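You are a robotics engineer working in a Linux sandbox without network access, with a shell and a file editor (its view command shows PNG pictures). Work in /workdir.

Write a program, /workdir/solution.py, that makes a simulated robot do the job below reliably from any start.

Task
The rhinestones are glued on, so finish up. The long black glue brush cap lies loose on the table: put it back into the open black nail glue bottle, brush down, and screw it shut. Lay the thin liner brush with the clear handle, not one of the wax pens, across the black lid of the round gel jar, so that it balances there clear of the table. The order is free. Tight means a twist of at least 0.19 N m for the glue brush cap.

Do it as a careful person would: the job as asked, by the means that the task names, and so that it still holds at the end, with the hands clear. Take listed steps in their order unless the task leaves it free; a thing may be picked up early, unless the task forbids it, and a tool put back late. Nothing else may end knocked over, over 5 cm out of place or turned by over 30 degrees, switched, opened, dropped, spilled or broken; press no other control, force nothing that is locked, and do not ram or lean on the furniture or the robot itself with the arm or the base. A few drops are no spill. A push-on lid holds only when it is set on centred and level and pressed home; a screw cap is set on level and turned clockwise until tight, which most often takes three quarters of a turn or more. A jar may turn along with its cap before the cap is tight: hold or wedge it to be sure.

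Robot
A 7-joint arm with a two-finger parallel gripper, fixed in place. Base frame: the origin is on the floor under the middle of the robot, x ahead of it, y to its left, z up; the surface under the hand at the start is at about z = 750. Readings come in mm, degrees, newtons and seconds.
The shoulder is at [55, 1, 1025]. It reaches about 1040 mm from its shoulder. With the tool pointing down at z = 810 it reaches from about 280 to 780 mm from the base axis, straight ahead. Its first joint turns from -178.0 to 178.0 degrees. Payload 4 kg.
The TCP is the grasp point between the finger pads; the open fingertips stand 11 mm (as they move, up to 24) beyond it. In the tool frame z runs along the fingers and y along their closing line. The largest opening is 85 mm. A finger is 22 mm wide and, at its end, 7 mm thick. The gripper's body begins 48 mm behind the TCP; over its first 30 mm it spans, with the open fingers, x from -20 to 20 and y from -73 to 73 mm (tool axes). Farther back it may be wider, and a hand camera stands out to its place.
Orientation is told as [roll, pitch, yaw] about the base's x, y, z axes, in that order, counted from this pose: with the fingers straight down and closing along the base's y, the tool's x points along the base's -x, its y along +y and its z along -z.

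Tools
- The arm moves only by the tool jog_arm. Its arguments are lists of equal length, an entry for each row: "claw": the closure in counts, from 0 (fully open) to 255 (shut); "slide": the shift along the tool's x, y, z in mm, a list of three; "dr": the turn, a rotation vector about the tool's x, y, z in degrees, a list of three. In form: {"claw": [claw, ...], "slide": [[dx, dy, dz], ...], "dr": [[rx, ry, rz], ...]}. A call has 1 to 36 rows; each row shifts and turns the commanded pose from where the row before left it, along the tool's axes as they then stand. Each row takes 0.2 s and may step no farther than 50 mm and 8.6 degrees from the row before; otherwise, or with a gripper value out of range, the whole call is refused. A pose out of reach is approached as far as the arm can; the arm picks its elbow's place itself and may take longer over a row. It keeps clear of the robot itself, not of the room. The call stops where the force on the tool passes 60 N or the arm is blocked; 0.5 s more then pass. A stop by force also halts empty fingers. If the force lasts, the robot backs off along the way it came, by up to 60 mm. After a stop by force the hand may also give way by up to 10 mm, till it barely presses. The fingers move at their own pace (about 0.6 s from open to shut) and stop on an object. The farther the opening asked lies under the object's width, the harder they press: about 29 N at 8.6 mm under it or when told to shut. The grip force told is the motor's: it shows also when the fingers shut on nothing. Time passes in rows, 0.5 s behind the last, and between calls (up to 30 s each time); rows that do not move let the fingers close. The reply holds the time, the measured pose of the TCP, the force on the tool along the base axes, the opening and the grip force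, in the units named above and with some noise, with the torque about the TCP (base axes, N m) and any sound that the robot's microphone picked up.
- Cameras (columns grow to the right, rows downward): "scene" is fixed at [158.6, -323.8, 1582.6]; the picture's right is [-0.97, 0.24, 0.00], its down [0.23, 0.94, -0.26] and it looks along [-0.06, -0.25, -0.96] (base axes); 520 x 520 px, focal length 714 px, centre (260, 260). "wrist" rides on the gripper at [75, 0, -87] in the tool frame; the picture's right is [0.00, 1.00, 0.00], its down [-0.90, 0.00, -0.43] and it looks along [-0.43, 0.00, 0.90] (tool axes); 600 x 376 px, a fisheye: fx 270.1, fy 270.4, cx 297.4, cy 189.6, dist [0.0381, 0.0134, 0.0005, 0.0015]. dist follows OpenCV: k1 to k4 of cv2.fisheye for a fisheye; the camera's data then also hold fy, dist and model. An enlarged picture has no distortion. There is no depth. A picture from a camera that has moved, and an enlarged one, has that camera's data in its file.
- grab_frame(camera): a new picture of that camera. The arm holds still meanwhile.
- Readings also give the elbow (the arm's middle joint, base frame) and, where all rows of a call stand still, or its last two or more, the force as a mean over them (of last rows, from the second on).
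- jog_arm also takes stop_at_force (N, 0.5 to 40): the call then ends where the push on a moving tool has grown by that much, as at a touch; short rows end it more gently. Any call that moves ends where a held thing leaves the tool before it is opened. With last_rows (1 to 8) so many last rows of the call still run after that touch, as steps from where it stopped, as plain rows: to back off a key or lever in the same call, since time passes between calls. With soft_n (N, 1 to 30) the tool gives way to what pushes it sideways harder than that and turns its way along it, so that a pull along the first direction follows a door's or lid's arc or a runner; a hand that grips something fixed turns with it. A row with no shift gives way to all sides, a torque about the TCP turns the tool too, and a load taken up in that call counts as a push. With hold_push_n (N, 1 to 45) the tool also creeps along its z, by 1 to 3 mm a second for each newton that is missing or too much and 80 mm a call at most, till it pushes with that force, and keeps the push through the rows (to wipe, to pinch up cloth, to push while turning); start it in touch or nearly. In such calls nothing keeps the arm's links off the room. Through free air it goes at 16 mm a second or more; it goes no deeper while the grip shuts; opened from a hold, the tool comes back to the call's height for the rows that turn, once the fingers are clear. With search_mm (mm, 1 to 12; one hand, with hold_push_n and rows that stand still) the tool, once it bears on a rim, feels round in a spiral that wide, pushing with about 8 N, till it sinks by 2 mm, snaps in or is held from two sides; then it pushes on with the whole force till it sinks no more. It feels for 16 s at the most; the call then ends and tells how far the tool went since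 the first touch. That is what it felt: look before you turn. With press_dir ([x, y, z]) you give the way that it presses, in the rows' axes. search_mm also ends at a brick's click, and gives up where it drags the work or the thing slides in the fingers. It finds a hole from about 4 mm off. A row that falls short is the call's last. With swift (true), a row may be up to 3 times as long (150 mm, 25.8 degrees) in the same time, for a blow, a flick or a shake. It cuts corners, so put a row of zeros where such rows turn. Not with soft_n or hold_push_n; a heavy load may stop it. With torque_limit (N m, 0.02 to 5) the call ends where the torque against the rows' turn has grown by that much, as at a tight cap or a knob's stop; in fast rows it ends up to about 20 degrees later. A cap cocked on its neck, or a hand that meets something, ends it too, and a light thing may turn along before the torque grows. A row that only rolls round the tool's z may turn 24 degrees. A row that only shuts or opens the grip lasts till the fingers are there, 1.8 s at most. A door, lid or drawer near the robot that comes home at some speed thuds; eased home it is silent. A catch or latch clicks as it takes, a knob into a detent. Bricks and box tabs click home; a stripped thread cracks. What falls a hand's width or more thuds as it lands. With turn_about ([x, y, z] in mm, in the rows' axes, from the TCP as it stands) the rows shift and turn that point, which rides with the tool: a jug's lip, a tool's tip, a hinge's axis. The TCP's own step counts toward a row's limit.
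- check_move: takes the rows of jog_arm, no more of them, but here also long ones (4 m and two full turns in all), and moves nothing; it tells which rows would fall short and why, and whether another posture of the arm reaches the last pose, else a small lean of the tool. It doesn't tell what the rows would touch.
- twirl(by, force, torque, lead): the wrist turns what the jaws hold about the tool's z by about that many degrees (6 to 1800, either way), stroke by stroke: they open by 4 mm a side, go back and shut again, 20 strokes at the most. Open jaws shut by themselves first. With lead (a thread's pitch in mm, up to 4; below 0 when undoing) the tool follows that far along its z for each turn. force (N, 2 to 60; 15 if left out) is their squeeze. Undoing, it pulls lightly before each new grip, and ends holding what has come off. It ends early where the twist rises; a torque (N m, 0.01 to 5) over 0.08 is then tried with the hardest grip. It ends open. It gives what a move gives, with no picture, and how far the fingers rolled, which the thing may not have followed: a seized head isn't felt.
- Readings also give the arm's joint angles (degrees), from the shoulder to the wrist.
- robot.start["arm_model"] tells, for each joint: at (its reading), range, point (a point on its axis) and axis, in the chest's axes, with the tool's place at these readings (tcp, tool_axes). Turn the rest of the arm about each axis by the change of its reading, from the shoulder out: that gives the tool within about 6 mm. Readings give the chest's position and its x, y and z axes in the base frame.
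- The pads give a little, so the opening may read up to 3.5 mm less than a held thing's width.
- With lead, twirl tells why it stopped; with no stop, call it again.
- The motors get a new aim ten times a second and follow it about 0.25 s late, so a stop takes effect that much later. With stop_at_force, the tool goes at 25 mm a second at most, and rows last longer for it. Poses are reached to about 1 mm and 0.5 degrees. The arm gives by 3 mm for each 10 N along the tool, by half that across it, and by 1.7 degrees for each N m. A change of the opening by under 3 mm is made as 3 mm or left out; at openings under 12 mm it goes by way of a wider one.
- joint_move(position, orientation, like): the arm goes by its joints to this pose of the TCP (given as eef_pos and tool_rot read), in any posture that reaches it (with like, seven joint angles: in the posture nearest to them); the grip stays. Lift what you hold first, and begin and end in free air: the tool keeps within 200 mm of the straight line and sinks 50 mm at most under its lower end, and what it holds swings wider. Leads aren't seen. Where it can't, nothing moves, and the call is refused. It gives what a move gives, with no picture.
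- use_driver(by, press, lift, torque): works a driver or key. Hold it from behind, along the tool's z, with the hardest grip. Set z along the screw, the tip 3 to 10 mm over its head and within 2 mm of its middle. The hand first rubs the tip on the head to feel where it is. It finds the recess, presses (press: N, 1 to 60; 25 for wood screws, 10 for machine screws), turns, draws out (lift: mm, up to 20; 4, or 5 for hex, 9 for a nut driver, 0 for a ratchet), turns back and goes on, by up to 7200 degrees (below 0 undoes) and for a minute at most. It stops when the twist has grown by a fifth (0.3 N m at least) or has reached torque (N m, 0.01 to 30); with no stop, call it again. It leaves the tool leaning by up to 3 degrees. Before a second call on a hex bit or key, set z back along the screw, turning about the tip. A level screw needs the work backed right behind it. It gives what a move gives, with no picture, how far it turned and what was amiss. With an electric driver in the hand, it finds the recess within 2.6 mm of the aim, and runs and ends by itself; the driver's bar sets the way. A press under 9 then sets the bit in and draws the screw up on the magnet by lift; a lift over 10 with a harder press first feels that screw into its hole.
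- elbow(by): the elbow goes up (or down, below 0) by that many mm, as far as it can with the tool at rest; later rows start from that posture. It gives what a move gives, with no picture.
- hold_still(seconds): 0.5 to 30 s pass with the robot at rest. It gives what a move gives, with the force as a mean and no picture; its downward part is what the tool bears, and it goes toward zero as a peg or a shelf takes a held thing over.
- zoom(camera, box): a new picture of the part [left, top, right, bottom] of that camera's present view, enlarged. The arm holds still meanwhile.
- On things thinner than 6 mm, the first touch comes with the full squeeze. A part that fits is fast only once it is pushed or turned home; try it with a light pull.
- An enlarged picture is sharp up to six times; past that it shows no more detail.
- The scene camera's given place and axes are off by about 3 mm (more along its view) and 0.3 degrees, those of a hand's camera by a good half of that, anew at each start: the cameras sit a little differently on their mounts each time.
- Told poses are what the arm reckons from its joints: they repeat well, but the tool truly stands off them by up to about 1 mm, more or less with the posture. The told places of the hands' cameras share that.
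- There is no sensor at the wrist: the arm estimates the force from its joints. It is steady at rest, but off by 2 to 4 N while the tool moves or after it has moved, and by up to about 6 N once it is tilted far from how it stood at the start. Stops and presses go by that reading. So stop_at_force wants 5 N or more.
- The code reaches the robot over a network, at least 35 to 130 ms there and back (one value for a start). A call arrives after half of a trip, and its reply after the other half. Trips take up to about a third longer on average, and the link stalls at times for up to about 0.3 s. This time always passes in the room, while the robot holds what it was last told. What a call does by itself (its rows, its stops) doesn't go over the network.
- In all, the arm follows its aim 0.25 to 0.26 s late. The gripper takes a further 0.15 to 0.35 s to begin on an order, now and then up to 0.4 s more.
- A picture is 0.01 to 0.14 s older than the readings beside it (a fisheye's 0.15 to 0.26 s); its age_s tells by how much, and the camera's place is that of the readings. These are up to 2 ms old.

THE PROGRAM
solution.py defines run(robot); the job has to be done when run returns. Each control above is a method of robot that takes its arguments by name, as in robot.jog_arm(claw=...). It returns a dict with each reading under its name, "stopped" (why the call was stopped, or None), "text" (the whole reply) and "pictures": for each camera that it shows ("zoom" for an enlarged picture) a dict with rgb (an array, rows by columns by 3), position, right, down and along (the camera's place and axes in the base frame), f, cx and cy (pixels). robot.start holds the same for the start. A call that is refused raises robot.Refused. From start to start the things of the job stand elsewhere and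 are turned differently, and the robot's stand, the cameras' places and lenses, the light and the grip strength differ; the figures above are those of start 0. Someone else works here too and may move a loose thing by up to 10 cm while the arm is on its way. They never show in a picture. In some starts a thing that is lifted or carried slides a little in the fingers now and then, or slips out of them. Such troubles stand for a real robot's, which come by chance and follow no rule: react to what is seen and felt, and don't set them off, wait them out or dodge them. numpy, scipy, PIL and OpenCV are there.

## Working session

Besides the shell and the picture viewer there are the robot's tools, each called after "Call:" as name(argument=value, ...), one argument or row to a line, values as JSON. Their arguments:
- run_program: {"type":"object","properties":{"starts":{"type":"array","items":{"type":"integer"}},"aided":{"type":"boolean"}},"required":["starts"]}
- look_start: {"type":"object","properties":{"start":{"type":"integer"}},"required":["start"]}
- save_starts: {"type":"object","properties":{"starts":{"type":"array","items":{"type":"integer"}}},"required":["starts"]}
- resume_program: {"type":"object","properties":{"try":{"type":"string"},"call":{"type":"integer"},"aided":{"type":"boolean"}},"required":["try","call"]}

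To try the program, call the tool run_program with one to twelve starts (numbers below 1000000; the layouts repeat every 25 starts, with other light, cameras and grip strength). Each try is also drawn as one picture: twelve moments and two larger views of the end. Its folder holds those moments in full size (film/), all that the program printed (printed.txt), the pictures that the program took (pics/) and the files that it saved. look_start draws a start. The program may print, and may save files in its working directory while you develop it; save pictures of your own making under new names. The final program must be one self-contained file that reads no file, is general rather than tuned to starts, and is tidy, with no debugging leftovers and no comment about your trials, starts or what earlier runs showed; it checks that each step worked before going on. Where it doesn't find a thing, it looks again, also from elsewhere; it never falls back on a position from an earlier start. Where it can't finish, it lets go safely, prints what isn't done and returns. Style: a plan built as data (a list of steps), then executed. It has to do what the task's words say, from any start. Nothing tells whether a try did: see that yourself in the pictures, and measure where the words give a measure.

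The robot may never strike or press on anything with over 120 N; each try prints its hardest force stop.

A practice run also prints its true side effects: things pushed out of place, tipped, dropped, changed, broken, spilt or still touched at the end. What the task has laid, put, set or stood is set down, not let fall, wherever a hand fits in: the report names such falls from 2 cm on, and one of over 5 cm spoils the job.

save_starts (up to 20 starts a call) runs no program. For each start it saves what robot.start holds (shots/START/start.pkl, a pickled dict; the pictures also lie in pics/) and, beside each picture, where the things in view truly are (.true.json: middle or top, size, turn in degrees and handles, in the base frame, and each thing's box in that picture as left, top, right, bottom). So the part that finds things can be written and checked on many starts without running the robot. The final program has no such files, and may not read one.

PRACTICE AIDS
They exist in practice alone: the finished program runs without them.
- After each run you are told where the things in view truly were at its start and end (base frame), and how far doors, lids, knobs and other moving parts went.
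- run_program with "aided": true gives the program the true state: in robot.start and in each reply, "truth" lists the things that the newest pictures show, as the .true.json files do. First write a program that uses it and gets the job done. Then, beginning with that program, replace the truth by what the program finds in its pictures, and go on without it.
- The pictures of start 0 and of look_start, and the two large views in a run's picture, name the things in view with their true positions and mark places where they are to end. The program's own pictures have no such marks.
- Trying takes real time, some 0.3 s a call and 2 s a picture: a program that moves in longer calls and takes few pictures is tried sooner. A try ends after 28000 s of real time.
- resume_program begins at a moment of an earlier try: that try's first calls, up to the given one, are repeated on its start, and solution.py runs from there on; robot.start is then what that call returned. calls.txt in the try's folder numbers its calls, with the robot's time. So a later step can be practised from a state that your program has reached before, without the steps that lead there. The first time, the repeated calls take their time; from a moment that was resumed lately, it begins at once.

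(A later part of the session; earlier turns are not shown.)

View /workdir/dev/m.png

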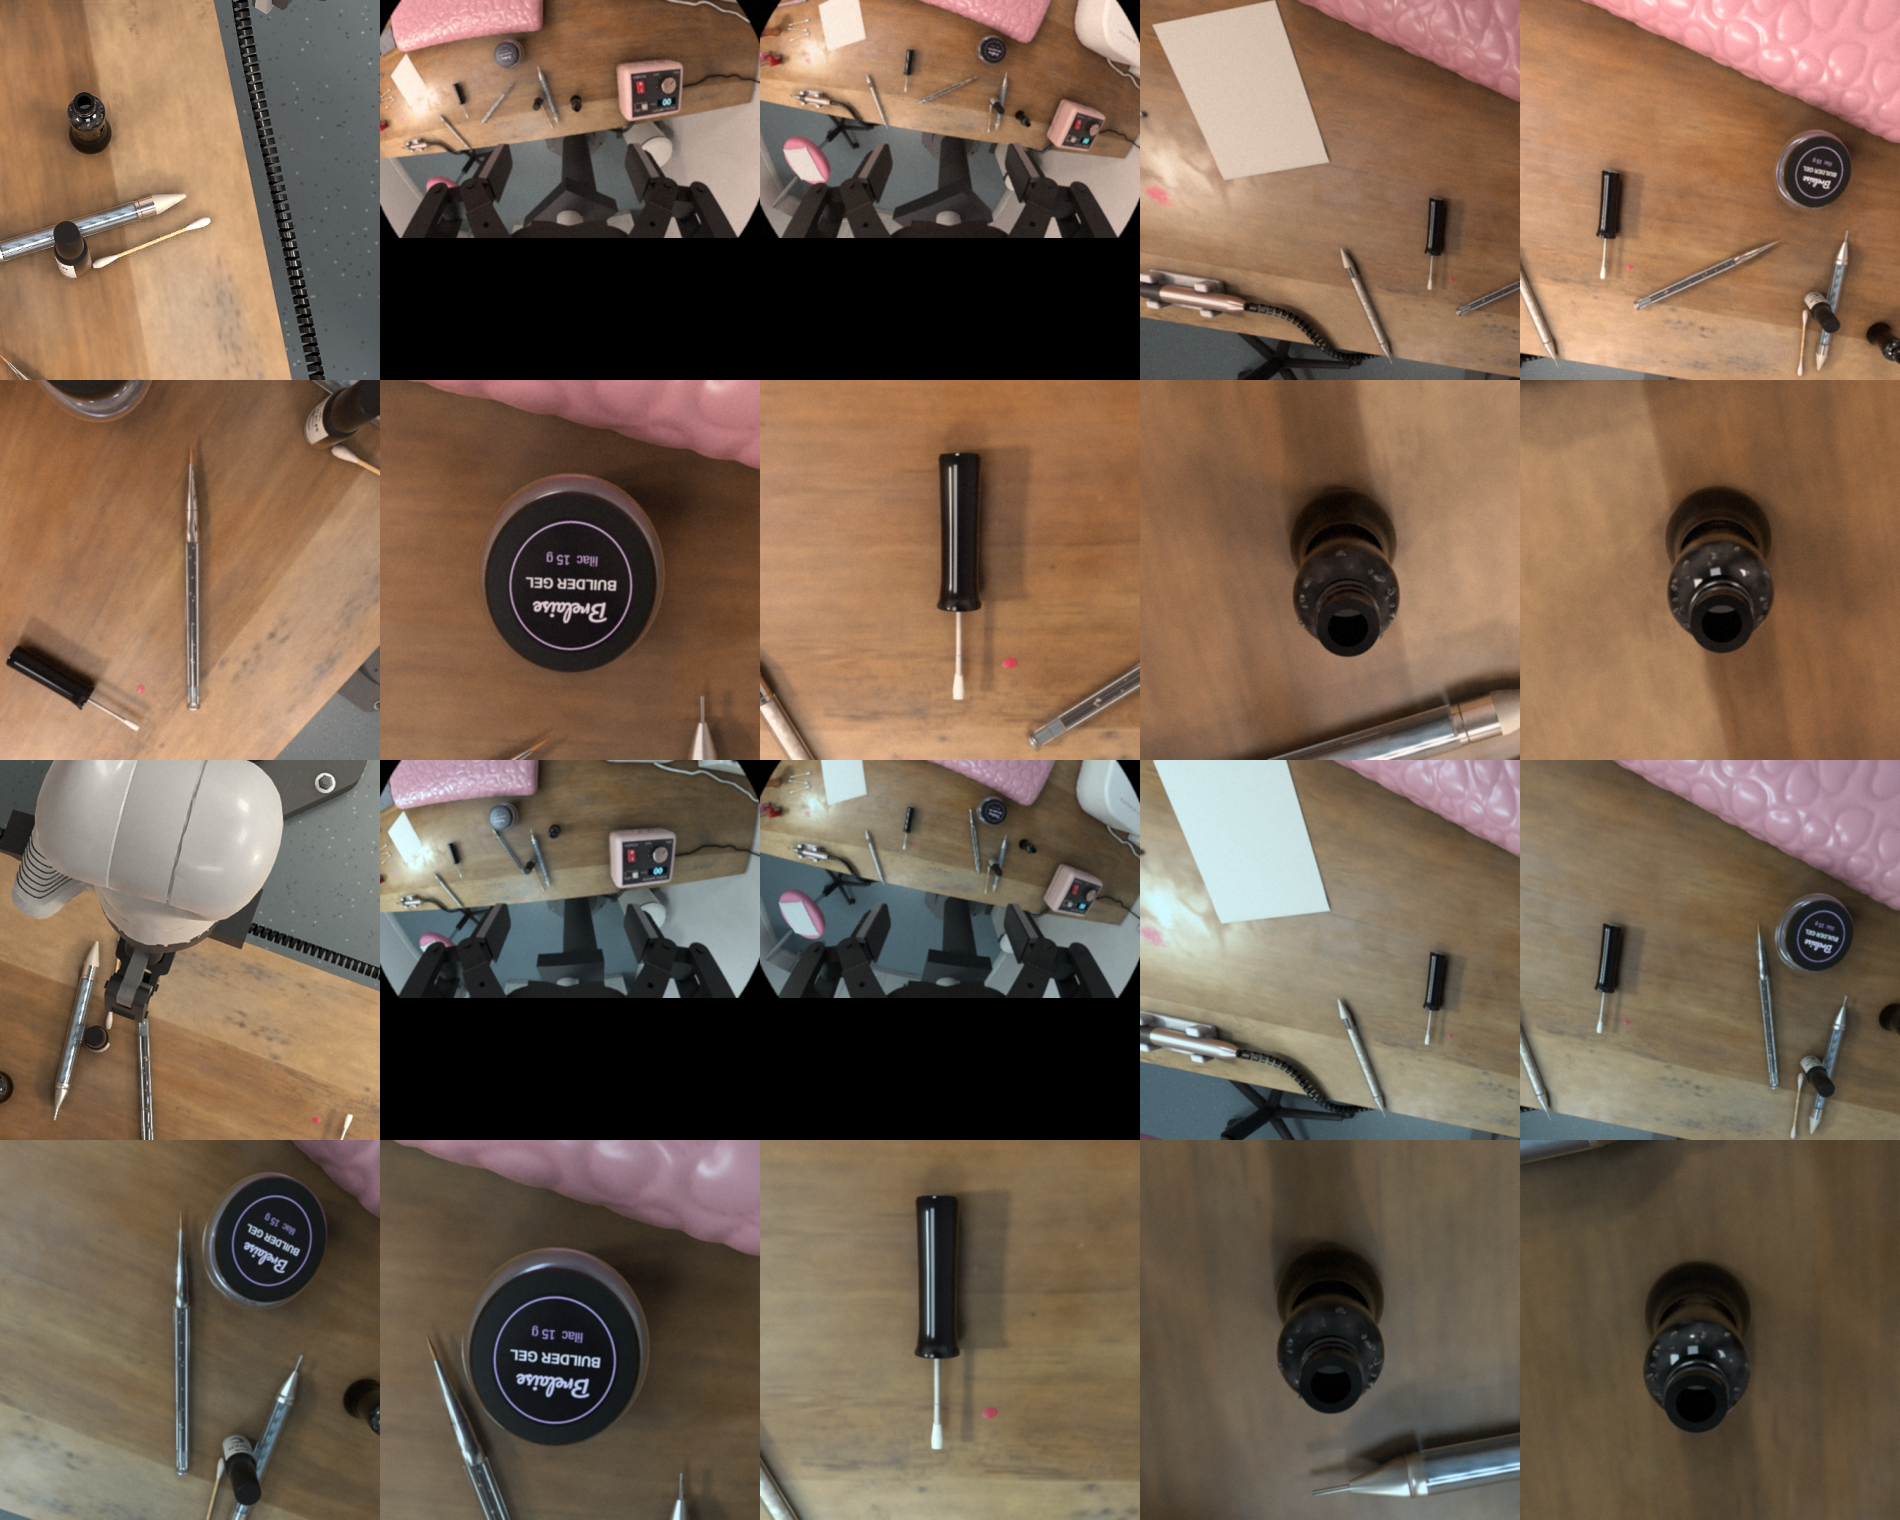

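Call:
run_program(
  starts=[42,43,44,45,46,48,49,52,55,57,58,64],
  aided=true,
)

```text
start 42: the program ran to its end; ended at 28 s after 36 calls; force stops 0; side effects: none; picture: runs/021_start42/film.png
truly, at the start (base frame, mm): nail glue bottle middle [367.0, -444.0, 778.0], turned -4.0 degrees; liner brush middle [81.0, -524.0, 755.0], turned -67.0 degrees; gel jar lid middle [66.0, -596.0, 789.0], turned 0.0 degrees; pearl wax pen middle [299.0, -430.0, 755.0], turned -67.0 degrees; primer brush cap middle [25.0, -483.0, 787.0], turned 8.0 degrees; glue brush cap middle [230.0, -517.0, 759.0], turned 0.0 degrees; primer bottle middle [25.0, -483.0, 774.0], turned 8.0 degrees; cotton swab middle [21.0, -436.0, 752.0], turned 102.0 degrees; blue wax pen middle [6.0, -483.0, 756.0], turned 97.0 degrees; builder gel jar middle [66.0, -596.0, 770.0], turned 0.0 degrees; coiled cord middle [111.0, -355.0, 678.0]; nail drill handpiece middle [497.0, -415.0, 766.0], turned 0.0 degrees; handpiece cradle middle [500.0, -415.0, 761.0], turned 0.0 degrees; paper towel middle [410.0, -619.0, 751.0], its own corners [[481.0, -656.0, 750.0], [481.0, -656.0, 751.0], [377.0, -691.0, 751.0], [377.0, -691.0, 750.0]], 53% lying open; quilted arm rest middle [166.0, -742.0, 772.0]
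truly, at the end (base frame, mm): nail glue bottle middle [367.0, -444.0, 778.0], turned -4.0 degrees; liner brush middle [81.0, -524.0, 755.0], turned -67.0 degrees; gel jar lid middle [66.0, -596.0, 789.0], turned 0.0 degrees; pearl wax pen middle [299.0, -430.0, 755.0], turned -67.0 degrees; nail drill handpiece middle [497.0, -415.0, 766.0], turned 0.0 degrees; handpiece cradle middle [500.0, -415.0, 761.0], turned 0.0 degrees; glue brush cap middle [230.0, -517.0, 759.0], turned 0.0 degrees; paper towel middle [410.0, -619.0, 751.0], its own corners [[481.0, -656.0, 750.0], [481.0, -656.0, 751.0], [377.0, -691.0, 751.0], [377.0, -691.0, 750.0]], 53% lying open; sanding band middle [581.0, -415.0, 766.0], turned to -0.0 degrees (shut 0.0, open 360.0); cotton swab middle [542.0, -578.0, 752.0], turned 14.0 degrees; cotton swab middle [550.0, -598.0, 752.0], turned -5.0 degrees; cotton swab middle [545.0, -615.0, 752.0], turned 8.0 degrees; cherry brush cap middle [635.0, -515.0, 789.0], turned -14.0 degrees; cherry polish bottle middle [635.0, -515.0, 774.0], turned -14.0 degrees; nail dust brush middle [640.0, -595.0, 792.0], turned 0.0 degrees; rose brush cap middle [685.0, -523.0, 789.0], turned -6.0 degrees
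truly, parts that move: drill power switch turns from -13 (shut) to 13 (open) degrees: -13 at the start, -13 to -13 on the way, -13 at the end; direction slider slides from 0 (shut) to 14 (open) mm: 0 at the start, 0 to 0 on the way, 0 at the end; speed dial turns from 0 (shut) to 270 (open) degrees: 0 at the start, 0 to 0 on the way, 0 at the end; sanding band turns from 0 (shut) to 360 (open) degrees: -0 at the start, -0 to -0 on the way, -0 at the end
wide [ 76.2   0.5 -86.9]; wide [ 75.7   1.  -86.8]; wide [ 75.7   1.  -86.8]; wtile [ 75.7   1.  -86.8]; wtile [ 75.7   1.  -86.8]; wtile [ 75.8   0.9 -86.8]; liner [ 75.6   1.  -86.8]; jar [ 75.8   0.6 -86.6]; cap [ 75.7   0.7 -86.8]; bottle [ 76.   -0.4 -86.8]; bottle [ 74.    0.6 -86.7];

start 43: the program ran to its end; ended at 31 s after 36 calls; force stops 0; side effects: none; picture: runs/021_start43/film.png
truly, at the start (base frame, mm): nail glue bottle middle [602.0, -217.0, 778.0], turned 114.0 degrees; liner brush middle [375.0, -455.0, 755.0], turned 127.0 degrees; gel jar lid middle [503.0, -410.0, 789.0], turned 45.0 degrees; primer brush cap middle [394.0, -360.0, 787.0], turned 53.0 degrees; direction slider middle [221.0, -490.0, 825.0], slid to 0.0 (shut 0.0, open 14.0); drill power switch middle [255.0, -513.0, 822.0], turned to -13.0 degrees (shut -13.0, open 13.0); primer bottle middle [394.0, -360.0, 774.0], turned 53.0 degrees; speed dial middle [212.0, -554.0, 826.0], turned to 0.0 degrees (shut 0.0, open 270.0); cotton swab middle [358.0, -329.0, 752.0], turned 147.0 degrees; blue wax pen middle [381.0, -373.0, 756.0], turned 142.0 degrees; nail drill control box middle [216.0, -527.0, 785.0], turned 45.0 degrees; builder gel jar middle [503.0, -410.0, 770.0], turned 45.0 degrees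; coiled cord middle [365.0, -208.0, 678.0]; glue brush cap middle [564.0, -239.0, 759.0], turned 45.0 degrees
truly, at the end (base frame, mm): nail glue bottle middle [602.0, -217.0, 778.0], turned 114.0 degrees; liner brush middle [375.0, -455.0, 755.0], turned 127.0 degrees; gel jar lid middle [503.0, -410.0, 789.0], turned 45.0 degrees; glue brush cap middle [564.0, -239.0, 759.0], turned 45.0 degrees; pearl wax pen middle [551.0, -128.0, 755.0], turned -22.0 degrees; paper towel middle [763.0, -183.0, 751.0], its own corners [[839.0, -159.0, 750.0], [839.0, -159.0, 751.0], [791.0, -258.0, 751.0], [791.0, -258.0, 750.0]], 53% lying open; builder gel jar middle [503.0, -410.0, 770.0], turned 45.0 degrees; primer brush cap middle [394.0, -360.0, 787.0], turned 53.0 degrees; quilted arm rest middle [677.0, -443.0, 772.0]; primer bottle middle [394.0, -360.0, 774.0], turned 53.0 degrees; nail drill handpiece middle [680.0, 22.0, 766.0], turned 45.0 degrees; handpiece cradle middle [682.0, 25.0, 761.0], turned 45.0 degrees; cotton swab middle [358.0, -329.0, 752.0], turned 147.0 degrees; blue wax pen middle [381.0, -373.0, 756.0], turned 142.0 degrees; cotton swab middle [827.0, -61.0, 752.0], turned 59.0 degrees; large clear rhinestone middle [875.0, -277.0, 755.0], turned 82.0 degrees
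truly, parts that move: direction slider slides from 0 (shut) to 14 (open) mm: 0 at the start, 0 to 0 on the way, 0 at the end; drill power switch turns from -13 (shut) to 13 (open) degrees: -13 at the start, -13 to -13 on the way, -13 at the end; speed dial turns from 0 (shut) to 270 (open) degrees: 0 at the start, 0 to 0 on the way, 0 at the end; ninety second button slides from 0 (shut) to 2 (open) mm: -0 at the start, -0 to -0 on the way, -0 at the end; sanding band turns from 0 (shut) to 360 (open) degrees: -0 at the start, -0 to -0 on the way, -0 at the end
wide [ 75.5   0.8 -86.8]; wide [ 74.5   1.2 -87.1]; wide [ 75.3   0.7 -87. ]; wtile [ 75.3   0.7 -87.1]; wtile [ 75.4   0.8 -87.1]; wtile [ 75.3   0.9 -87. ]; liner [ 75.2   0.7 -86.7]; jar [ 75.5   1.  -87. ]; cap [ 75.2   0.8 -86.7]; bottle [ 76.    0.2 -86.7]; bottle [ 74.   -0.2 -86.7];

start 44: the program ran to its end; ended at 29 s after 36 calls; force stops 0; side effects: none; picture: runs/021_start44/film.png
truly, at the start (base frame, mm): nail glue bottle middle [194.0, -645.0, 778.0], turned -15.0 degrees; liner brush middle [77.0, -580.0, 755.0], turned -100.0 degrees; gel jar lid middle [16.0, -646.0, 789.0], turned 0.0 degrees; pearl wax pen middle [249.0, -480.0, 755.0], turned -67.0 degrees; glue brush cap middle [180.0, -567.0, 759.0], turned 0.0 degrees; nail drill handpiece middle [447.0, -465.0, 766.0], turned 0.0 degrees; handpiece cradle middle [450.0, -465.0, 761.0], turned 0.0 degrees; primer brush cap middle [-25.0, -533.0, 787.0], turned 8.0 degrees; coiled cord middle [61.0, -405.0, 678.0]; cotton swab middle [-29.0, -486.0, 752.0], turned 102.0 degrees; primer bottle middle [-25.0, -533.0, 774.0], turned 8.0 degrees; sanding band middle [531.0, -465.0, 766.0], turned to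 -0.0 degrees (shut 0.0, open 360.0); paper towel middle [360.0, -669.0, 751.0], its own corners [[431.0, -706.0, 750.0], [431.0, -706.0, 751.0], [327.0, -741.0, 751.0], [327.0, -741.0, 750.0]], 53% lying open; blue wax pen middle [-44.0, -533.0, 756.0], turned 97.0 degrees; builder gel jar middle [16.0, -646.0, 770.0], turned 0.0 degrees; cotton swab middle [492.0, -628.0, 752.0], turned 14.0 degrees
truly, at the end (base frame, mm): nail glue bottle middle [194.0, -645.0, 778.0], turned -15.0 degrees; liner brush middle [77.0, -580.0, 755.0], turned -100.0 degrees; gel jar lid middle [16.0, -646.0, 789.0], turned 0.0 degrees; glue brush cap middle [180.0, -567.0, 759.0], turned 0.0 degrees; quilted arm rest middle [116.0, -792.0, 772.0]; paper towel middle [360.0, -669.0, 751.0], its own corners [[431.0, -706.0, 750.0], [431.0, -706.0, 751.0], [327.0, -741.0, 751.0], [327.0, -741.0, 750.0]], 53% lying open; pearl wax pen middle [249.0, -480.0, 755.0], turned -67.0 degrees; builder gel jar middle [16.0, -646.0, 770.0], turned 0.0 degrees; primer brush cap middle [-25.0, -533.0, 787.0], turned 8.0 degrees; large clear rhinestone middle [373.0, -814.0, 755.0], turned 37.0 degrees; primer bottle middle [-25.0, -533.0, 774.0], turned 8.0 degrees; rhinestone tray middle [400.0, -805.0, 754.0], turned 0.0 degrees; large blue rhinestone middle [416.0, -792.0, 755.0], turned -101.0 degrees; blue wax pen middle [-44.0, -533.0, 756.0], turned 97.0 degrees; cotton swab middle [-29.0, -486.0, 752.0], turned 102.0 degrees; practice nail middle [365.0, -895.0, 786.0], turned 90.0 degrees
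truly, parts that move: sanding band turns from 0 (shut) to 360 (open) degrees: -0 at the start, -0 to -0 on the way, -0 at the end; drill power switch turns from -13 (shut) to 13 (open) degrees: -13 at the start, -13 to -13 on the way, -13 at the end; direction slider slides from 0 (shut) to 14 (open) mm: 0 at the start, 0 to 0 on the way, 0 at the end; speed dial turns from 0 (shut) to 270 (open) degrees: 0 at the start, 0 to 0 on the way, 0 at the end
wide [ 75.6   1.1 -86.8]; wide [ 74.9   1.2 -86.5]; wide [ 75.3   1.2 -86.7]; wtile [ 75.3   1.2 -86.7]; wtile [ 75.3   1.2 -86.7]; wtile [ 75.3   1.2 -86.7]; liner [ 75.4   1.3 -86.6]; jar [ 74.9   1.4 -86.8]; cap [ 75.3   1.4 -86.8]; bottle [ 76.3  -0.1 -86.6]; bottle [ 74.1   0.1 -87.1];

start 45: the program ran to its end; ended at 35 s after 36 calls; force stops 0; side effects: none; picture: runs/021_start45/film.png
truly, at the start (base frame, mm): nail glue bottle middle [422.0, -537.0, 778.0], turned 139.0 degrees; liner brush middle [219.0, -499.0, 755.0], turned 179.0 degrees; gel jar lid middle [116.0, -646.0, 789.0], turned 0.0 degrees; pearl wax pen middle [349.0, -480.0, 755.0], turned -67.0 degrees; glue brush cap middle [280.0, -567.0, 759.0], turned 0.0 degrees; nail drill handpiece middle [547.0, -465.0, 766.0], turned 0.0 degrees; primer brush cap middle [75.0, -533.0, 787.0], turned 8.0 degrees; handpiece cradle middle [550.0, -465.0, 761.0], turned 0.0 degrees; cotton swab middle [71.0, -486.0, 752.0], turned 102.0 degrees; coiled cord middle [161.0, -405.0, 678.0]; primer bottle middle [75.0, -533.0, 774.0], turned 8.0 degrees; blue wax pen middle [56.0, -533.0, 756.0], turned 97.0 degrees
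truly, at the end (base frame, mm): nail glue bottle middle [422.0, -537.0, 778.0], turned 139.0 degrees; liner brush middle [219.0, -499.0, 755.0], turned 179.0 degrees; gel jar lid middle [116.0, -646.0, 789.0], turned 0.0 degrees; pearl wax pen middle [349.0, -480.0, 755.0], turned -67.0 degrees; nail drill handpiece middle [547.0, -465.0, 766.0], turned 0.0 degrees; paper towel middle [460.0, -669.0, 751.0], its own corners [[531.0, -706.0, 750.0], [531.0, -706.0, 751.0], [427.0, -741.0, 751.0], [427.0, -741.0, 750.0]], 53% lying open; handpiece cradle middle [550.0, -465.0, 761.0], turned 0.0 degrees; glue brush cap middle [280.0, -567.0, 759.0], turned 0.0 degrees; cotton swab middle [592.0, -628.0, 752.0], turned 14.0 degrees; cotton swab middle [600.0, -648.0, 752.0], turned -5.0 degrees; sanding band middle [631.0, -465.0, 766.0], turned to -0.0 degrees (shut 0.0, open 360.0); cotton swab middle [595.0, -665.0, 752.0], turned 8.0 degrees; cherry brush cap middle [685.0, -565.0, 789.0], turned -14.0 degrees; cherry polish bottle middle [685.0, -565.0, 774.0], turned -14.0 degrees; nail dust brush middle [690.0, -645.0, 792.0], turned 0.0 degrees; oval gel brush middle [650.0, -717.0, 755.0], turned 3.0 degrees
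truly, parts that move: drill power switch turns from -13 (shut) to 13 (open) degrees: -13 at the start, -13 to -13 on the way, -13 at the end; direction slider slides from 0 (shut) to 14 (open) mm: 0 at the start, 0 to 0 on the way, 0 at the end; speed dial turns from 0 (shut) to 270 (open) degrees: 0 at the start, 0 to 0 on the way, 0 at the end; sanding band turns from 0 (shut) to 360 (open) degrees: -0 at the start, -0 to -0 on the way, -0 at the end
wide [ 75.6  -1.1 -86.7]; wide [ 76.   -0.3 -86.7]; wide [ 75.9  -1.1 -86.8]; wtile [ 75.9  -1.1 -86.8]; wtile [ 75.9  -1.1 -86.8]; wtile [ 75.9  -1.1 -86.8]; liner [ 76.1   0.4 -86.8]; jar [ 75.6  -0.8 -86.5]; cap [ 75.6  -1.2 -86.9]; bottle [ 74.3  -1.2 -86.9]; bottle [ 75.6   0.9 -86.8];

start 46: the program ran to its end; ended at 29 s after 36 calls; force stops 0; side effects: none; picture: runs/021_start46/film.png
truly, at the start (base frame, mm): nail glue bottle middle [189.0, -615.0, 778.0], turned -89.0 degrees; liner brush middle [81.0, -574.0, 755.0], turned -67.0 degrees; gel jar lid middle [66.0, -646.0, 789.0], turned 0.0 degrees; primer brush cap middle [25.0, -533.0, 787.0], turned 8.0 degrees; pearl wax pen middle [299.0, -480.0, 755.0], turned -67.0 degrees; primer bottle middle [25.0, -533.0, 774.0], turned 8.0 degrees; cotton swab middle [21.0, -486.0, 752.0], turned 102.0 degrees; glue brush cap middle [230.0, -567.0, 759.0], turned 0.0 degrees; blue wax pen middle [6.0, -533.0, 756.0], turned 97.0 degrees; builder gel jar middle [66.0, -646.0, 770.0], turned 0.0 degrees; coiled cord middle [111.0, -405.0, 678.0]; direction slider middle [-190.0, -503.0, 825.0], slid to 0.0 (shut 0.0, open 14.0); drill power switch middle [-182.0, -543.0, 822.0], turned to -13.0 degrees (shut -13.0, open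 13.0)
truly, at the end (base frame, mm): nail glue bottle middle [189.0, -615.0, 778.0], turned -89.0 degrees; liner brush middle [81.0, -574.0, 755.0], turned -67.0 degrees; gel jar lid middle [66.0, -646.0, 789.0], turned 0.0 degrees; glue brush cap middle [230.0, -567.0, 759.0], turned 0.0 degrees; builder gel jar middle [66.0, -646.0, 770.0], turned 0.0 degrees; primer brush cap middle [25.0, -533.0, 787.0], turned 8.0 degrees; quilted arm rest middle [166.0, -792.0, 772.0]; primer bottle middle [25.0, -533.0, 774.0], turned 8.0 degrees; pearl wax pen middle [299.0, -480.0, 755.0], turned -67.0 degrees; blue wax pen middle [6.0, -533.0, 756.0], turned 97.0 degrees; cotton swab middle [21.0, -486.0, 752.0], turned 102.0 degrees; paper towel middle [410.0, -669.0, 751.0], its own corners [[481.0, -706.0, 750.0], [481.0, -706.0, 751.0], [377.0, -741.0, 751.0], [377.0, -741.0, 750.0]], 53% lying open; coiled cord middle [111.0, -405.0, 678.0]; large clear rhinestone middle [423.0, -814.0, 755.0], turned 37.0 degrees; rhinestone tray middle [450.0, -805.0, 754.0], turned 0.0 degrees; medium pink rhinestone middle [441.0, -824.0, 755.0], turned 74.0 degrees
truly, parts that move: direction slider slides from 0 (shut) to 14 (open) mm: 0 at the start, 0 to 0 on the way, 0 at the end; drill power switch turns from -13 (shut) to 13 (open) degrees: -13 at the start, -13 to -13 on the way, -13 at the end; speed dial turns from 0 (shut) to 270 (open) degrees: 0 at the start, 0 to 0 on the way, 0 at the end; sanding band turns from 0 (shut) to 360 (open) degrees: -0 at the start, -0 to -0 on the way, -0 at the end
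wide [ 74.6   1.2 -86.4]; wide [ 74.2   1.  -86.6]; wide [ 74.3   1.1 -86.8]; wtile [ 74.3   1.1 -86.8]; wtile [ 74.3   1.1 -86.8]; wtile [ 74.3   1.1 -86.8]; liner [ 74.2   0.5 -86.7]; jar [ 74.3   1.  -86.6]; cap [ 74.3   1.1 -86.8]; bottle [ 75.9   1.1 -86.6]; bottle [ 74.3  -0.9 -86.6];

start 48: the program ran to its end; ended at 34 s after 36 calls; force stops 0; side effects: none; picture: runs/021_start48/film.png
truly, at the start (base frame, mm): nail glue bottle middle [571.0, -255.0, 778.0], turned -136.0 degrees; liner brush middle [435.0, -477.0, 755.0], turned 129.0 degrees; gel jar lid middle [574.0, -410.0, 789.0], turned 45.0 degrees; direction slider middle [292.0, -490.0, 825.0], slid to 0.0 (shut 0.0, open 14.0); drill power switch middle [326.0, -513.0, 822.0], turned to -13.0 degrees (shut -13.0, open 13.0); speed dial middle [283.0, -554.0, 826.0], turned to 0.0 degrees (shut 0.0, open 270.0); nail drill control box middle [286.0, -527.0, 785.0], turned 45.0 degrees; primer brush cap middle [465.0, -360.0, 787.0], turned 53.0 degrees; blue wax pen middle [452.0, -373.0, 756.0], turned 142.0 degrees; cotton swab middle [429.0, -329.0, 752.0], turned 147.0 degrees; primer bottle middle [465.0, -360.0, 774.0], turned 53.0 degrees; nail drill control box cord middle [80.0, -717.0, 761.0]; builder gel jar middle [574.0, -410.0, 770.0], turned 45.0 degrees
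truly, at the end (base frame, mm): nail glue bottle middle [571.0, -255.0, 778.0], turned -136.0 degrees; liner brush middle [435.0, -477.0, 755.0], turned 129.0 degrees; gel jar lid middle [574.0, -410.0, 789.0], turned 45.0 degrees; glue brush cap middle [635.0, -239.0, 759.0], turned 45.0 degrees; primer brush cap middle [465.0, -360.0, 787.0], turned 53.0 degrees; primer bottle middle [465.0, -360.0, 774.0], turned 53.0 degrees; pearl wax pen middle [622.0, -128.0, 755.0], turned -22.0 degrees; builder gel jar middle [574.0, -410.0, 770.0], turned 45.0 degrees; cotton swab middle [429.0, -329.0, 752.0], turned 147.0 degrees; blue wax pen middle [452.0, -373.0, 756.0], turned 142.0 degrees; coiled cord middle [436.0, -208.0, 678.0]; quilted arm rest middle [748.0, -443.0, 772.0]; paper towel middle [834.0, -183.0, 751.0], its own corners [[910.0, -159.0, 750.0], [910.0, -159.0, 751.0], [861.0, -258.0, 751.0], [861.0, -258.0, 750.0]], 53% lying open; drill power switch middle [326.0, -513.0, 822.0], turned to -13.0 degrees (shut -13.0, open 13.0); direction slider middle [292.0, -490.0, 825.0], slid to 0.0 (shut 0.0, open 14.0); large clear rhinestone middle [945.0, -276.0, 755.0], turned 82.0 degrees
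truly, parts that move: direction slider slides from 0 (shut) to 14 (open) mm: 0 at the start, 0 to 0 on the way, 0 at the end; drill power switch turns from -13 (shut) to 13 (open) degrees: -13 at the start, -13 to -13 on the way, -13 at the end; speed dial turns from 0 (shut) to 270 (open) degrees: 0 at the start, 0 to 0 on the way, 0 at the end; ninety second button slides from 0 (shut) to 2 (open) mm: -0 at the start, -0 to -0 on the way, -0 at the end; dust collector switch turns from -13 (shut) to 13 (open) degrees: -13 at the start, -13 to -13 on the way, -13 at the end; sixty second button slides from 0 (shut) to 2 (open) mm: -0 at the start, -0 to -0 on the way, -0 at the end; thirty second button slides from 0 (shut) to 2 (open) mm: -0 at the start, -0 to -0 on the way, -0 at the end
wide [ 75.9  -0.5 -86.9]; wide [ 76.4   0.1 -86.8]; wide [ 76.1  -0.1 -86.9]; wtile [ 76.   -0.2 -86.9]; wtile [ 76.   -0.2 -86.9]; wtile [ 76.   -0.2 -86.9]; liner [ 75.8  -0.4 -86.9]; jar [ 76.1  -0.1 -86.9]; cap [ 76.   -0.4 -87. ]; bottle [ 75.   -1.  -86.7]; bottle [ 74.8   1.  -87. ];

start 49: the program ran to its end; ended at 30 s after 36 calls; force stops 0; side effects: none; picture: runs/021_start49/film.png
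truly, at the start (base frame, mm): nail glue bottle middle [302.0, -609.0, 778.0], turned -12.0 degrees; liner brush middle [81.0, -574.0, 755.0], turned -67.0 degrees; gel jar lid middle [66.0, -646.0, 789.0], turned 0.0 degrees; pearl wax pen middle [299.0, -480.0, 755.0], turned -67.0 degrees; primer brush cap middle [25.0, -533.0, 787.0], turned 8.0 degrees; cotton swab middle [21.0, -486.0, 752.0], turned 102.0 degrees; glue brush cap middle [230.0, -567.0, 759.0], turned 0.0 degrees; primer bottle middle [25.0, -533.0, 774.0], turned 8.0 degrees; coiled cord middle [111.0, -405.0, 678.0]; blue wax pen middle [6.0, -533.0, 756.0], turned 97.0 degrees; builder gel jar middle [66.0, -646.0, 770.0], turned 0.0 degrees; nail drill handpiece middle [497.0, -465.0, 766.0], turned 0.0 degrees; handpiece cradle middle [500.0, -465.0, 761.0], turned 0.0 degrees
truly, at the end (base frame, mm): nail glue bottle middle [302.0, -609.0, 778.0], turned -12.0 degrees; liner brush middle [81.0, -574.0, 755.0], turned -67.0 degrees; gel jar lid middle [66.0, -646.0, 789.0], turned 0.0 degrees; glue brush cap middle [230.0, -567.0, 759.0], turned 0.0 degrees; paper towel middle [410.0, -669.0, 751.0], its own corners [[481.0, -706.0, 750.0], [481.0, -706.0, 751.0], [377.0, -741.0, 751.0], [377.0, -741.0, 750.0]], 53% lying open; pearl wax pen middle [299.0, -480.0, 755.0], turned -67.0 degrees; quilted arm rest middle [166.0, -792.0, 772.0]; nail drill handpiece middle [497.0, -465.0, 766.0], turned 0.0 degrees; large clear rhinestone middle [423.0, -814.0, 755.0], turned 37.0 degrees; builder gel jar middle [66.0, -646.0, 770.0], turned 0.0 degrees; cotton swab middle [542.0, -628.0, 752.0], turned 14.0 degrees; large blue rhinestone middle [466.0, -792.0, 755.0], turned -101.0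 degrees; rhinestone tray middle [450.0, -805.0, 754.0], turned 0.0 degrees; handpiece cradle middle [500.0, -465.0, 761.0], turned 0.0 degrees; cotton swab middle [545.0, -665.0, 752.0], turned 8.0 degrees; cotton swab middle [550.0, -648.0, 752.0], turned -5.0 degrees
truly, parts that move: drill power switch turns from -13 (shut) to 13 (open) degrees: -13 at the start, -13 to -13 on the way, -13 at the end; direction slider slides from 0 (shut) to 14 (open) mm: 0 at the start, 0 to 0 on the way, 0 at the end; speed dial turns from 0 (shut) to 270 (open) degrees: 0 at the start, 0 to 0 on the way, 0 at the end; sanding band turns from 0 (shut) to 360 (open) degrees: -0 at the start, -0 to -0 on the way, -0 at the end
wide [ 76.4   0.4 -86.5]; wide [ 75.3   0.9 -86.8]; wide [ 76.    1.1 -86.5]; wtile [ 75.9   1.2 -86.5]; wtile [ 75.9   1.2 -86.6]; wtile [ 75.9   1.2 -86.6]; liner [ 75.8   1.1 -86.4]; jar [ 76.    0.7 -86.6]; cap [ 76.2   0.8 -86.5]; bottle [ 76.4  -0.8 -87. ]; bottle [ 74.1   0.7 -86.7];

start 52: the program ran to its end; ended at 34 s after 36 calls; force stops 0; side effects: none; picture: runs/021_start52/film.png
truly, at the start (base frame, mm): nail glue bottle middle [4.0, -585.0, 778.0], turned 11.0 degrees; liner brush middle [79.0, -499.0, 755.0], turned 168.0 degrees; gel jar lid middle [16.0, -646.0, 789.0], turned 0.0 degrees; direction slider middle [-240.0, -503.0, 825.0], slid to 0.0 (shut 0.0, open 14.0); drill power switch middle [-232.0, -543.0, 822.0], turned to -13.0 degrees (shut -13.0, open 13.0); speed dial middle [-291.0, -542.0, 826.0], turned to 0.0 degrees (shut 0.0, open 270.0); primer brush cap middle [-25.0, -533.0, 787.0], turned 8.0 degrees; nail drill control box middle [-270.0, -525.0, 785.0], turned 0.0 degrees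; primer bottle middle [-25.0, -533.0, 774.0], turned 8.0 degrees; cotton swab middle [-29.0, -486.0, 752.0], turned 102.0 degrees; blue wax pen middle [-44.0, -533.0, 756.0], turned 97.0 degrees; builder gel jar middle [16.0, -646.0, 770.0], turned 0.0 degrees
truly, at the end (base frame, mm): nail glue bottle middle [4.0, -585.0, 778.0], turned 11.0 degrees; liner brush middle [79.0, -499.0, 755.0], turned 168.0 degrees; gel jar lid middle [16.0, -646.0, 789.0], turned 0.0 degrees; primer brush cap middle [-25.0, -533.0, 787.0], turned 8.0 degrees; primer bottle middle [-25.0, -533.0, 774.0], turned 8.0 degrees; builder gel jar middle [16.0, -646.0, 770.0], turned 0.0 degrees; blue wax pen middle [-44.0, -533.0, 756.0], turned 97.0 degrees; cotton swab middle [-29.0, -486.0, 752.0], turned 102.0 degrees; glue brush cap middle [180.0, -567.0, 759.0], turned 0.0 degrees; quilted arm rest middle [116.0, -792.0, 772.0]; coiled cord middle [61.0, -405.0, 678.0]; nail drill control box middle [-270.0, -525.0, 785.0], turned 0.0 degrees; pearl wax pen middle [249.0, -480.0, 755.0], turned -67.0 degrees; gel curing lamp middle [-280.0, -825.0, 800.0], turned 0.0 degrees; paper towel middle [360.0, -669.0, 751.0], its own corners [[431.0, -706.0, 750.0], [431.0, -706.0, 751.0], [327.0, -741.0, 751.0], [327.0, -741.0, 750.0]], 53% lying open
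truly, parts that move: direction slider slides from 0 (shut) to 14 (open) mm: 0 at the start, 0 to 0 on the way, 0 at the end; drill power switch turns from -13 (shut) to 13 (open) degrees: -13 at the start, -13 to -13 on the way, -13 at the end; speed dial turns from 0 (shut) to 270 (open) degrees: 0 at the start, 0 to 0 on the way, 0 at the end; ninety second button slides from 0 (shut) to 2 (open) mm: -0 at the start, -0 to -0 on the way, -0 at the end; sixty second button slides from 0 (shut) to 2 (open) mm: -0 at the start, -0 to -0 on the way, -0 at the end; thirty second button slides from 0 (shut) to 2 (open) mm: -0 at the start, -0 to -0 on the way, -0 at the end; dust collector switch turns from -13 (shut) to 13 (open) degrees: -13 at the start, -13 to -13 on the way, -13 at the end
wide [ 76.1   0.9 -86.8]; wide [ 75.4   0.9 -86.6]; wide [ 75.6   0.8 -86.8]; wtile [ 75.6   0.8 -86.8]; wtile [ 75.6   0.8 -86.8]; wtile [ 75.6   0.8 -86.8]; liner [ 74.6   0.6 -86.6]; jar [ 75.5   1.  -87. ]; cap [ 75.4   0.9 -86.7]; bottle [ 76.2  -0.6 -86.6]; bottle [ 74.1   0.5 -86.7];

start 55: the program ran to its end; ended at 34 s after 36 calls; force stops 0; side effects: none; picture: runs/021_start55/film.png
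truly, at the start (base frame, mm): nail glue bottle middle [656.0, -327.0, 778.0], turned 91.0 degrees; liner brush middle [427.0, -471.0, 755.0], turned 164.0 degrees; gel jar lid middle [574.0, -410.0, 789.0], turned 45.0 degrees; nail drill handpiece middle [751.0, 22.0, 766.0], turned 45.0 degrees; pearl wax pen middle [622.0, -128.0, 755.0], turned -22.0 degrees; handpiece cradle middle [753.0, 25.0, 761.0], turned 45.0 degrees
truly, at the end (base frame, mm): nail glue bottle middle [656.0, -327.0, 778.0], turned 91.0 degrees; liner brush middle [427.0, -471.0, 755.0], turned 164.0 degrees; gel jar lid middle [574.0, -410.0, 789.0], turned 45.0 degrees; glue brush cap middle [635.0, -239.0, 759.0], turned 45.0 degrees; builder gel jar middle [574.0, -410.0, 770.0], turned 45.0 degrees; quilted arm rest middle [748.0, -443.0, 772.0]; primer brush cap middle [465.0, -360.0, 787.0], turned 53.0 degrees; primer bottle middle [465.0, -360.0, 774.0], turned 53.0 degrees; pearl wax pen middle [622.0, -128.0, 755.0], turned -22.0 degrees; blue wax pen middle [451.0, -373.0, 756.0], turned 142.0 degrees; paper towel middle [834.0, -183.0, 751.0], its own corners [[910.0, -159.0, 750.0], [910.0, -159.0, 751.0], [861.0, -258.0, 751.0], [861.0, -258.0, 750.0]], 53% lying open; cotton swab middle [429.0, -329.0, 752.0], turned 147.0 degrees; large clear rhinestone middle [945.0, -277.0, 755.0], turned 82.0 degrees; coiled cord middle [436.0, -208.0, 678.0]; rhinestone tray middle [958.0, -251.0, 754.0], turned 45.0 degrees; medium pink rhinestone middle [965.0, -271.0, 755.0], turned 119.0 degrees
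truly, parts that move: drill power switch turns from -13 (shut) to 13 (open) degrees: -13 at the start, -13 to -13 on the way, -13 at the end; direction slider slides from 0 (shut) to 14 (open) mm: 0 at the start, 0 to 0 on the way, 0 at the end; speed dial turns from 0 (shut) to 270 (open) degrees: 0 at the start, 0 to 0 on the way, 0 at the end; ninety second button slides from 0 (shut) to 2 (open) mm: -0 at the start, -0 to -0 on the way, -0 at the end; sixty second button slides from 0 (shut) to 2 (open) mm: -0 at the start, -0 to -0 on the way, -0 at the end; thirty second button slides from 0 (shut) to 2 (open) mm: -0 at the start, -0 to -0 on the way, -0 at the end
wide [ 73.6  -0.4 -86.7]; wide [ 74.4  -1.  -86.8]; wide [ 74.   -0.9 -86.3]; wtile [ 74.   -0.9 -86.3]; wtile [ 74.   -0.9 -86.3]; wtile [ 74.   -0.9 -86.3]; liner [ 74.4  -1.2 -86.6]; jar [ 74.1  -0.9 -87.1]; cap [ 73.7  -0.8 -86.8]; bottle [ 74.1   0.6 -86.6]; bottle [ 76.   -0.9 -86.5];

start 57: the program ran to its end; ended at 30 s after 36 calls; force stops 0; side effects: none; picture: runs/021_start57/film.png
truly, at the start (base frame, mm): nail glue bottle middle [193.0, -632.0, 778.0], turned -92.0 degrees; liner brush middle [146.0, -597.0, 755.0], turned 95.0 degrees; gel jar lid middle [66.0, -646.0, 789.0], turned 0.0 degrees; direction slider middle [-190.0, -503.0, 825.0], slid to 0.0 (shut 0.0, open 14.0); speed dial middle [-241.0, -542.0, 826.0], turned to 0.0 degrees (shut 0.0, open 270.0); drill power switch middle [-182.0, -543.0, 822.0], turned to -13.0 degrees (shut -13.0, open 13.0); nail drill control box middle [-220.0, -525.0, 785.0], turned 0.0 degrees; primer brush cap middle [25.0, -533.0, 787.0], turned 8.0 degrees; cotton swab middle [21.0, -486.0, 752.0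], turned 102.0 degrees; blue wax pen middle [6.0, -533.0, 756.0], turned 97.0 degrees; nail drill control box cord middle [-500.0, -513.0, 761.0]; primer bottle middle [25.0, -533.0, 774.0], turned 8.0 degrees; dust collector switch middle [-435.0, -750.0, 827.0], turned to -13.0 degrees (shut -13.0, open 13.0)
truly, at the end (base frame, mm): nail glue bottle middle [193.0, -632.0, 778.0], turned -92.0 degrees; liner brush middle [146.0, -597.0, 755.0], turned 95.0 degrees; gel jar lid middle [66.0, -646.0, 789.0], turned 0.0 degrees; glue brush cap middle [230.0, -567.0, 759.0], turned 0.0 degrees; builder gel jar middle [66.0, -646.0, 770.0], turned 0.0 degrees; quilted arm rest middle [166.0, -792.0, 772.0]; primer brush cap middle [25.0, -533.0, 787.0], turned 8.0 degrees; primer bottle middle [25.0, -533.0, 774.0], turned 8.0 degrees; pearl wax pen middle [299.0, -480.0, 755.0], turned -67.0 degrees; blue wax pen middle [6.0, -533.0, 756.0], turned 97.0 degrees; paper towel middle [410.0, -669.0, 751.0], its own corners [[481.0, -706.0, 750.0], [481.0, -706.0, 751.0], [377.0, -741.0, 751.0], [377.0, -741.0, 750.0]], 53% lying open; cotton swab middle [21.0, -486.0, 752.0], turned 102.0 degrees; large clear rhinestone middle [423.0, -814.0, 755.0], turned 37.0 degrees; coiled cord middle [111.0, -405.0, 678.0]; rhinestone tray middle [450.0, -805.0, 754.0], turned 0.0 degrees; medium pink rhinestone middle [441.0, -824.0, 755.0], turned 74.0 degrees
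truly, parts that move: direction slider slides from 0 (shut) to 14 (open) mm: 0 at the start, 0 to 0 on the way, 0 at the end; speed dial turns from 0 (shut) to 270 (open) degrees: 0 at the start, 0 to 0 on the way, 0 at the end; drill power switch turns from -13 (shut) to 13 (open) degrees: -13 at the start, -13 to -13 on the way, -13 at the end; dust collector switch turns from -13 (shut) to 13 (open) degrees: -13 at the start, -13 to -13 on the way, -13 at the end; ninety second button slides from 0 (shut) to 2 (open) mm: -0 at the start, -0 to -0 on the way, -0 at the end; sixty second button slides from 0 (shut) to 2 (open) mm: -0 at the start, -0 to -0 on the way, -0 at the end
wide [ 76.3   0.5 -86.5]; wide [ 75.8   1.4 -86.7]; wide [ 75.8   0.9 -86.7]; wtile [ 75.8   0.9 -86.7]; wtile [ 75.8   0.9 -86.7]; wtile [ 75.8   0.9 -86.7]; liner [ 75.9   0.9 -86.4]; jar [ 75.8   0.8 -86.6]; cap [ 76.2   0.6 -86.7]; bottle [ 76.   -0.9 -86.9]; bottle [ 74.    0.8 -86.8];

start 58: the program crashed; ended at 23 s after 33 calls; force stops 0; side effects: none; picture: runs/021_start58/film.png
truly, at the start (base frame, mm): nail glue bottle middle [345.0, -650.0, 778.0], turned -93.0 degrees; liner brush middle [131.0, -574.0, 755.0], turned -67.0 degrees; gel jar lid middle [116.0, -646.0, 789.0], turned 0.0 degrees; primer brush cap middle [75.0, -533.0, 787.0], turned 8.0 degrees; primer bottle middle [75.0, -533.0, 774.0], turned 8.0 degrees; cotton swab middle [71.0, -486.0, 752.0], turned 102.0 degrees; blue wax pen middle [56.0, -533.0, 756.0], turned 97.0 degrees; direction slider middle [-140.0, -503.0, 825.0], slid to 0.0 (shut 0.0, open 14.0); drill power switch middle [-132.0, -543.0, 822.0], turned to -13.0 degrees (shut -13.0, open 13.0); speed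 dial middle [-191.0, -542.0, 826.0], turned to 0.0 degrees (shut 0.0, open 270.0); builder gel jar middle [116.0, -646.0, 770.0], turned 0.0 degrees; nail drill control box middle [-170.0, -525.0, 785.0], turned 0.0 degrees; coiled cord middle [161.0, -405.0, 678.0]; glue brush cap middle [280.0, -567.0, 759.0], turned 0.0 degrees; pearl wax pen middle [349.0, -480.0, 755.0], turned -67.0 degrees; quilted arm rest middle [216.0, -792.0, 772.0]
truly, at the end (base frame, mm): nail glue bottle middle [345.0, -650.0, 778.0], turned -93.0 degrees; liner brush middle [131.0, -574.0, 755.0], turned -67.0 degrees; gel jar lid middle [116.0, -646.0, 789.0], turned 0.0 degrees; glue brush cap middle [280.0, -567.0, 759.0], turned 0.0 degrees; paper towel middle [460.0, -669.0, 751.0], its own corners [[531.0, -706.0, 750.0], [531.0, -706.0, 751.0], [427.0, -741.0, 751.0], [427.0, -741.0, 750.0]], 53% lying open; pearl wax pen middle [349.0, -480.0, 755.0], turned -67.0 degrees; quilted arm rest middle [216.0, -792.0, 772.0]; builder gel jar middle [116.0, -646.0, 770.0], turned 0.0 degrees; rhinestone tray middle [500.0, -805.0, 754.0], turned 0.0 degrees; cotton swab middle [592.0, -628.0, 752.0], turned 14.0 degrees; cotton swab middle [595.0, -665.0, 752.0], turned 8.0 degrees; practice nail middle [465.0, -895.0, 786.0], turned 90.0 degrees; cotton swab middle [600.0, -648.0, 752.0], turned -5.0 degrees; nail drill handpiece middle [547.0, -465.0, 766.0], turned 0.0 degrees; primer brush cap middle [75.0, -533.0, 787.0], turned 8.0 degrees; gold nail stand middle [465.0, -895.0, 768.0], turned 90.0 degrees
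truly, parts that move: direction slider slides from 0 (shut) to 14 (open) mm: 0 at the start, 0 to 0 on the way, 0 at the end; drill power switch turns from -13 (shut) to 13 (open) degrees: -13 at the start, -13 to -13 on the way, -13 at the end; speed dial turns from 0 (shut) to 270 (open) degrees: 0 at the start, 0 to 0 on the way, 0 at the end; sanding band turns from 0 (shut) to 360 (open) degrees: -0 at the start, -0 to -0 on the way, -0 at the end
Traceback (most recent call last):
  File "solution.py", line 178, in run
    for d in(90,270): inspect('bottle',c,bear(c)+d,50,off=0)
                      ~~~~~~~^^^^^^^^^^^^^^^^^^^^^^^^^^^^^^^
  File "solution.py", line 168, in inspect
    quiet(travel,a,k,np.r_[c[:2]-R[:2,0]*off,z],R); still()
    ~~~~~^^^^^^^^^^^^^^^^^^^^^^^^^^^^^^^^^^^^^^^^^
  File "solution.py", line 92, in quiet
    with contextlib.redirect_stdout(io.StringIO()): return f(*x,**k)
                                                           ~^^^^^^^^
  File "solution.py", line 60, in travel
    p0,R0_=k.fk(q0)[:2]; p1,R1=k.fk(q)[:2]
                               ~~~~^^^
  File "solution.py", line 121, in fk
    Q=turn(s.ax[i],q[i]-s.at[i]); t=t+R@(s.pt[i]-Q@s.pt[i]); R=R@Q
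                   ~^^^
TypeError: 'NoneType' object is not subscriptable

start 64: the program crashed; ended at 12 s after 21 calls; force stops 0; side effects: none; picture: runs/021_start64/film.png
truly, at the start (base frame, mm): nail glue bottle middle [193.0, -541.0, 778.0], turned 166.0 degrees; liner brush middle [253.0, -694.0, 755.0], turned 5.0 degrees; gel jar lid middle [66.0, -696.0, 789.0], turned 0.0 degrees; pearl wax pen middle [299.0, -530.0, 755.0], turned -67.0 degrees; primer brush cap middle [25.0, -583.0, 787.0], turned 8.0 degrees; cotton swab middle [21.0, -536.0, 752.0], turned 102.0 degrees; coiled cord middle [111.0, -455.0, 678.0]; glue brush cap middle [230.0, -617.0, 759.0], turned 0.0 degrees; primer bottle middle [25.0, -583.0, 774.0], turned 8.0 degrees; blue wax pen middle [6.0, -583.0, 756.0], turned 97.0 degrees; nail drill handpiece middle [497.0, -515.0, 766.0], turned 0.0 degrees; handpiece cradle middle [500.0, -515.0, 761.0], turned 0.0 degrees; builder gel jar middle [66.0, -696.0, 770.0], turned 0.0 degrees
truly, at the end (base frame, mm): nail glue bottle middle [193.0, -541.0, 778.0], turned 166.0 degrees; liner brush middle [253.0, -694.0, 755.0], turned 5.0 degrees; gel jar lid middle [66.0, -696.0, 789.0], turned 0.0 degrees; primer brush cap middle [25.0, -583.0, 787.0], turned 8.0 degrees; glue brush cap middle [230.0, -617.0, 759.0], turned 0.0 degrees; primer bottle middle [25.0, -583.0, 774.0], turned 8.0 degrees; builder gel jar middle [66.0, -696.0, 770.0], turned 0.0 degrees; blue wax pen middle [6.0, -583.0, 756.0], turned 97.0 degrees; cotton swab middle [21.0, -536.0, 752.0], turned 102.0 degrees; pearl wax pen middle [299.0, -530.0, 755.0], turned -67.0 degrees; quilted arm rest middle [166.0, -842.0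, 772.0]; drill power switch middle [-182.0, -593.0, 822.0], turned to -13.0 degrees (shut -13.0, open 13.0); coiled cord middle [111.0, -455.0, 678.0]; direction slider middle [-190.0, -553.0, 825.0], slid to 0.0 (shut 0.0, open 14.0); paper towel middle [410.0, -719.0, 751.0], its own corners [[481.0, -756.0, 750.0], [481.0, -756.0, 751.0], [377.0, -791.0, 751.0], [377.0, -791.0, 750.0]], 53% lying open; speed dial middle [-241.0, -592.0, 826.0], turned to 0.0 degrees (shut 0.0, open 270.0)
truly, parts that move: drill power switch turns from -13 (shut) to 13 (open) degrees: -13 at the start, -13 to -13 on the way, -13 at the end; direction slider slides from 0 (shut) to 14 (open) mm: 0 at the start, 0 to 0 on the way, 0 at the end; speed dial turns from 0 (shut) to 270 (open) degrees: 0 at the start, 0 to 0 on the way, 0 at the end; sanding band turns from 0 (shut) to 360 (open) degrees: -0 at the start, -0 to -0 on the way, -0 at the end
Traceback (most recent call last):
  File "solution.py", line 173, in run
    c=P('liner brush'); inspect('liner',c,near(tr['liner brush']['yaw'],c),105,z=920)
                        ~~~~~~~^^^^^^^^^^^^^^^^^^^^^^^^^^^^^^^^^^^^^^^^^^^^^^^^^^^^^^
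  File "solution.py", line 168, in inspect
    quiet(travel,a,k,np.r_[c[:2]-R[:2,0]*off,z],R); still()
    ~~~~~^^^^^^^^^^^^^^^^^^^^^^^^^^^^^^^^^^^^^^^^^
  File "solution.py", line 92, in quiet
    with contextlib.redirect_stdout(io.StringIO()): return f(*x,**k)
                                                           ~^^^^^^^^
  File "solution.py", line 60, in travel
    p0,R0_=k.fk(q0)[:2]; p1,R1=k.fk(q)[:2]
                               ~~~~^^^
  File "solution.py", line 121, in fk
    Q=turn(s.ax[i],q[i]-s.at[i]); t=t+R@(s.pt[i]-Q@s.pt[i]); R=R@Q
                   ~^^^
TypeError: 'NoneType' object is not subscriptable
```

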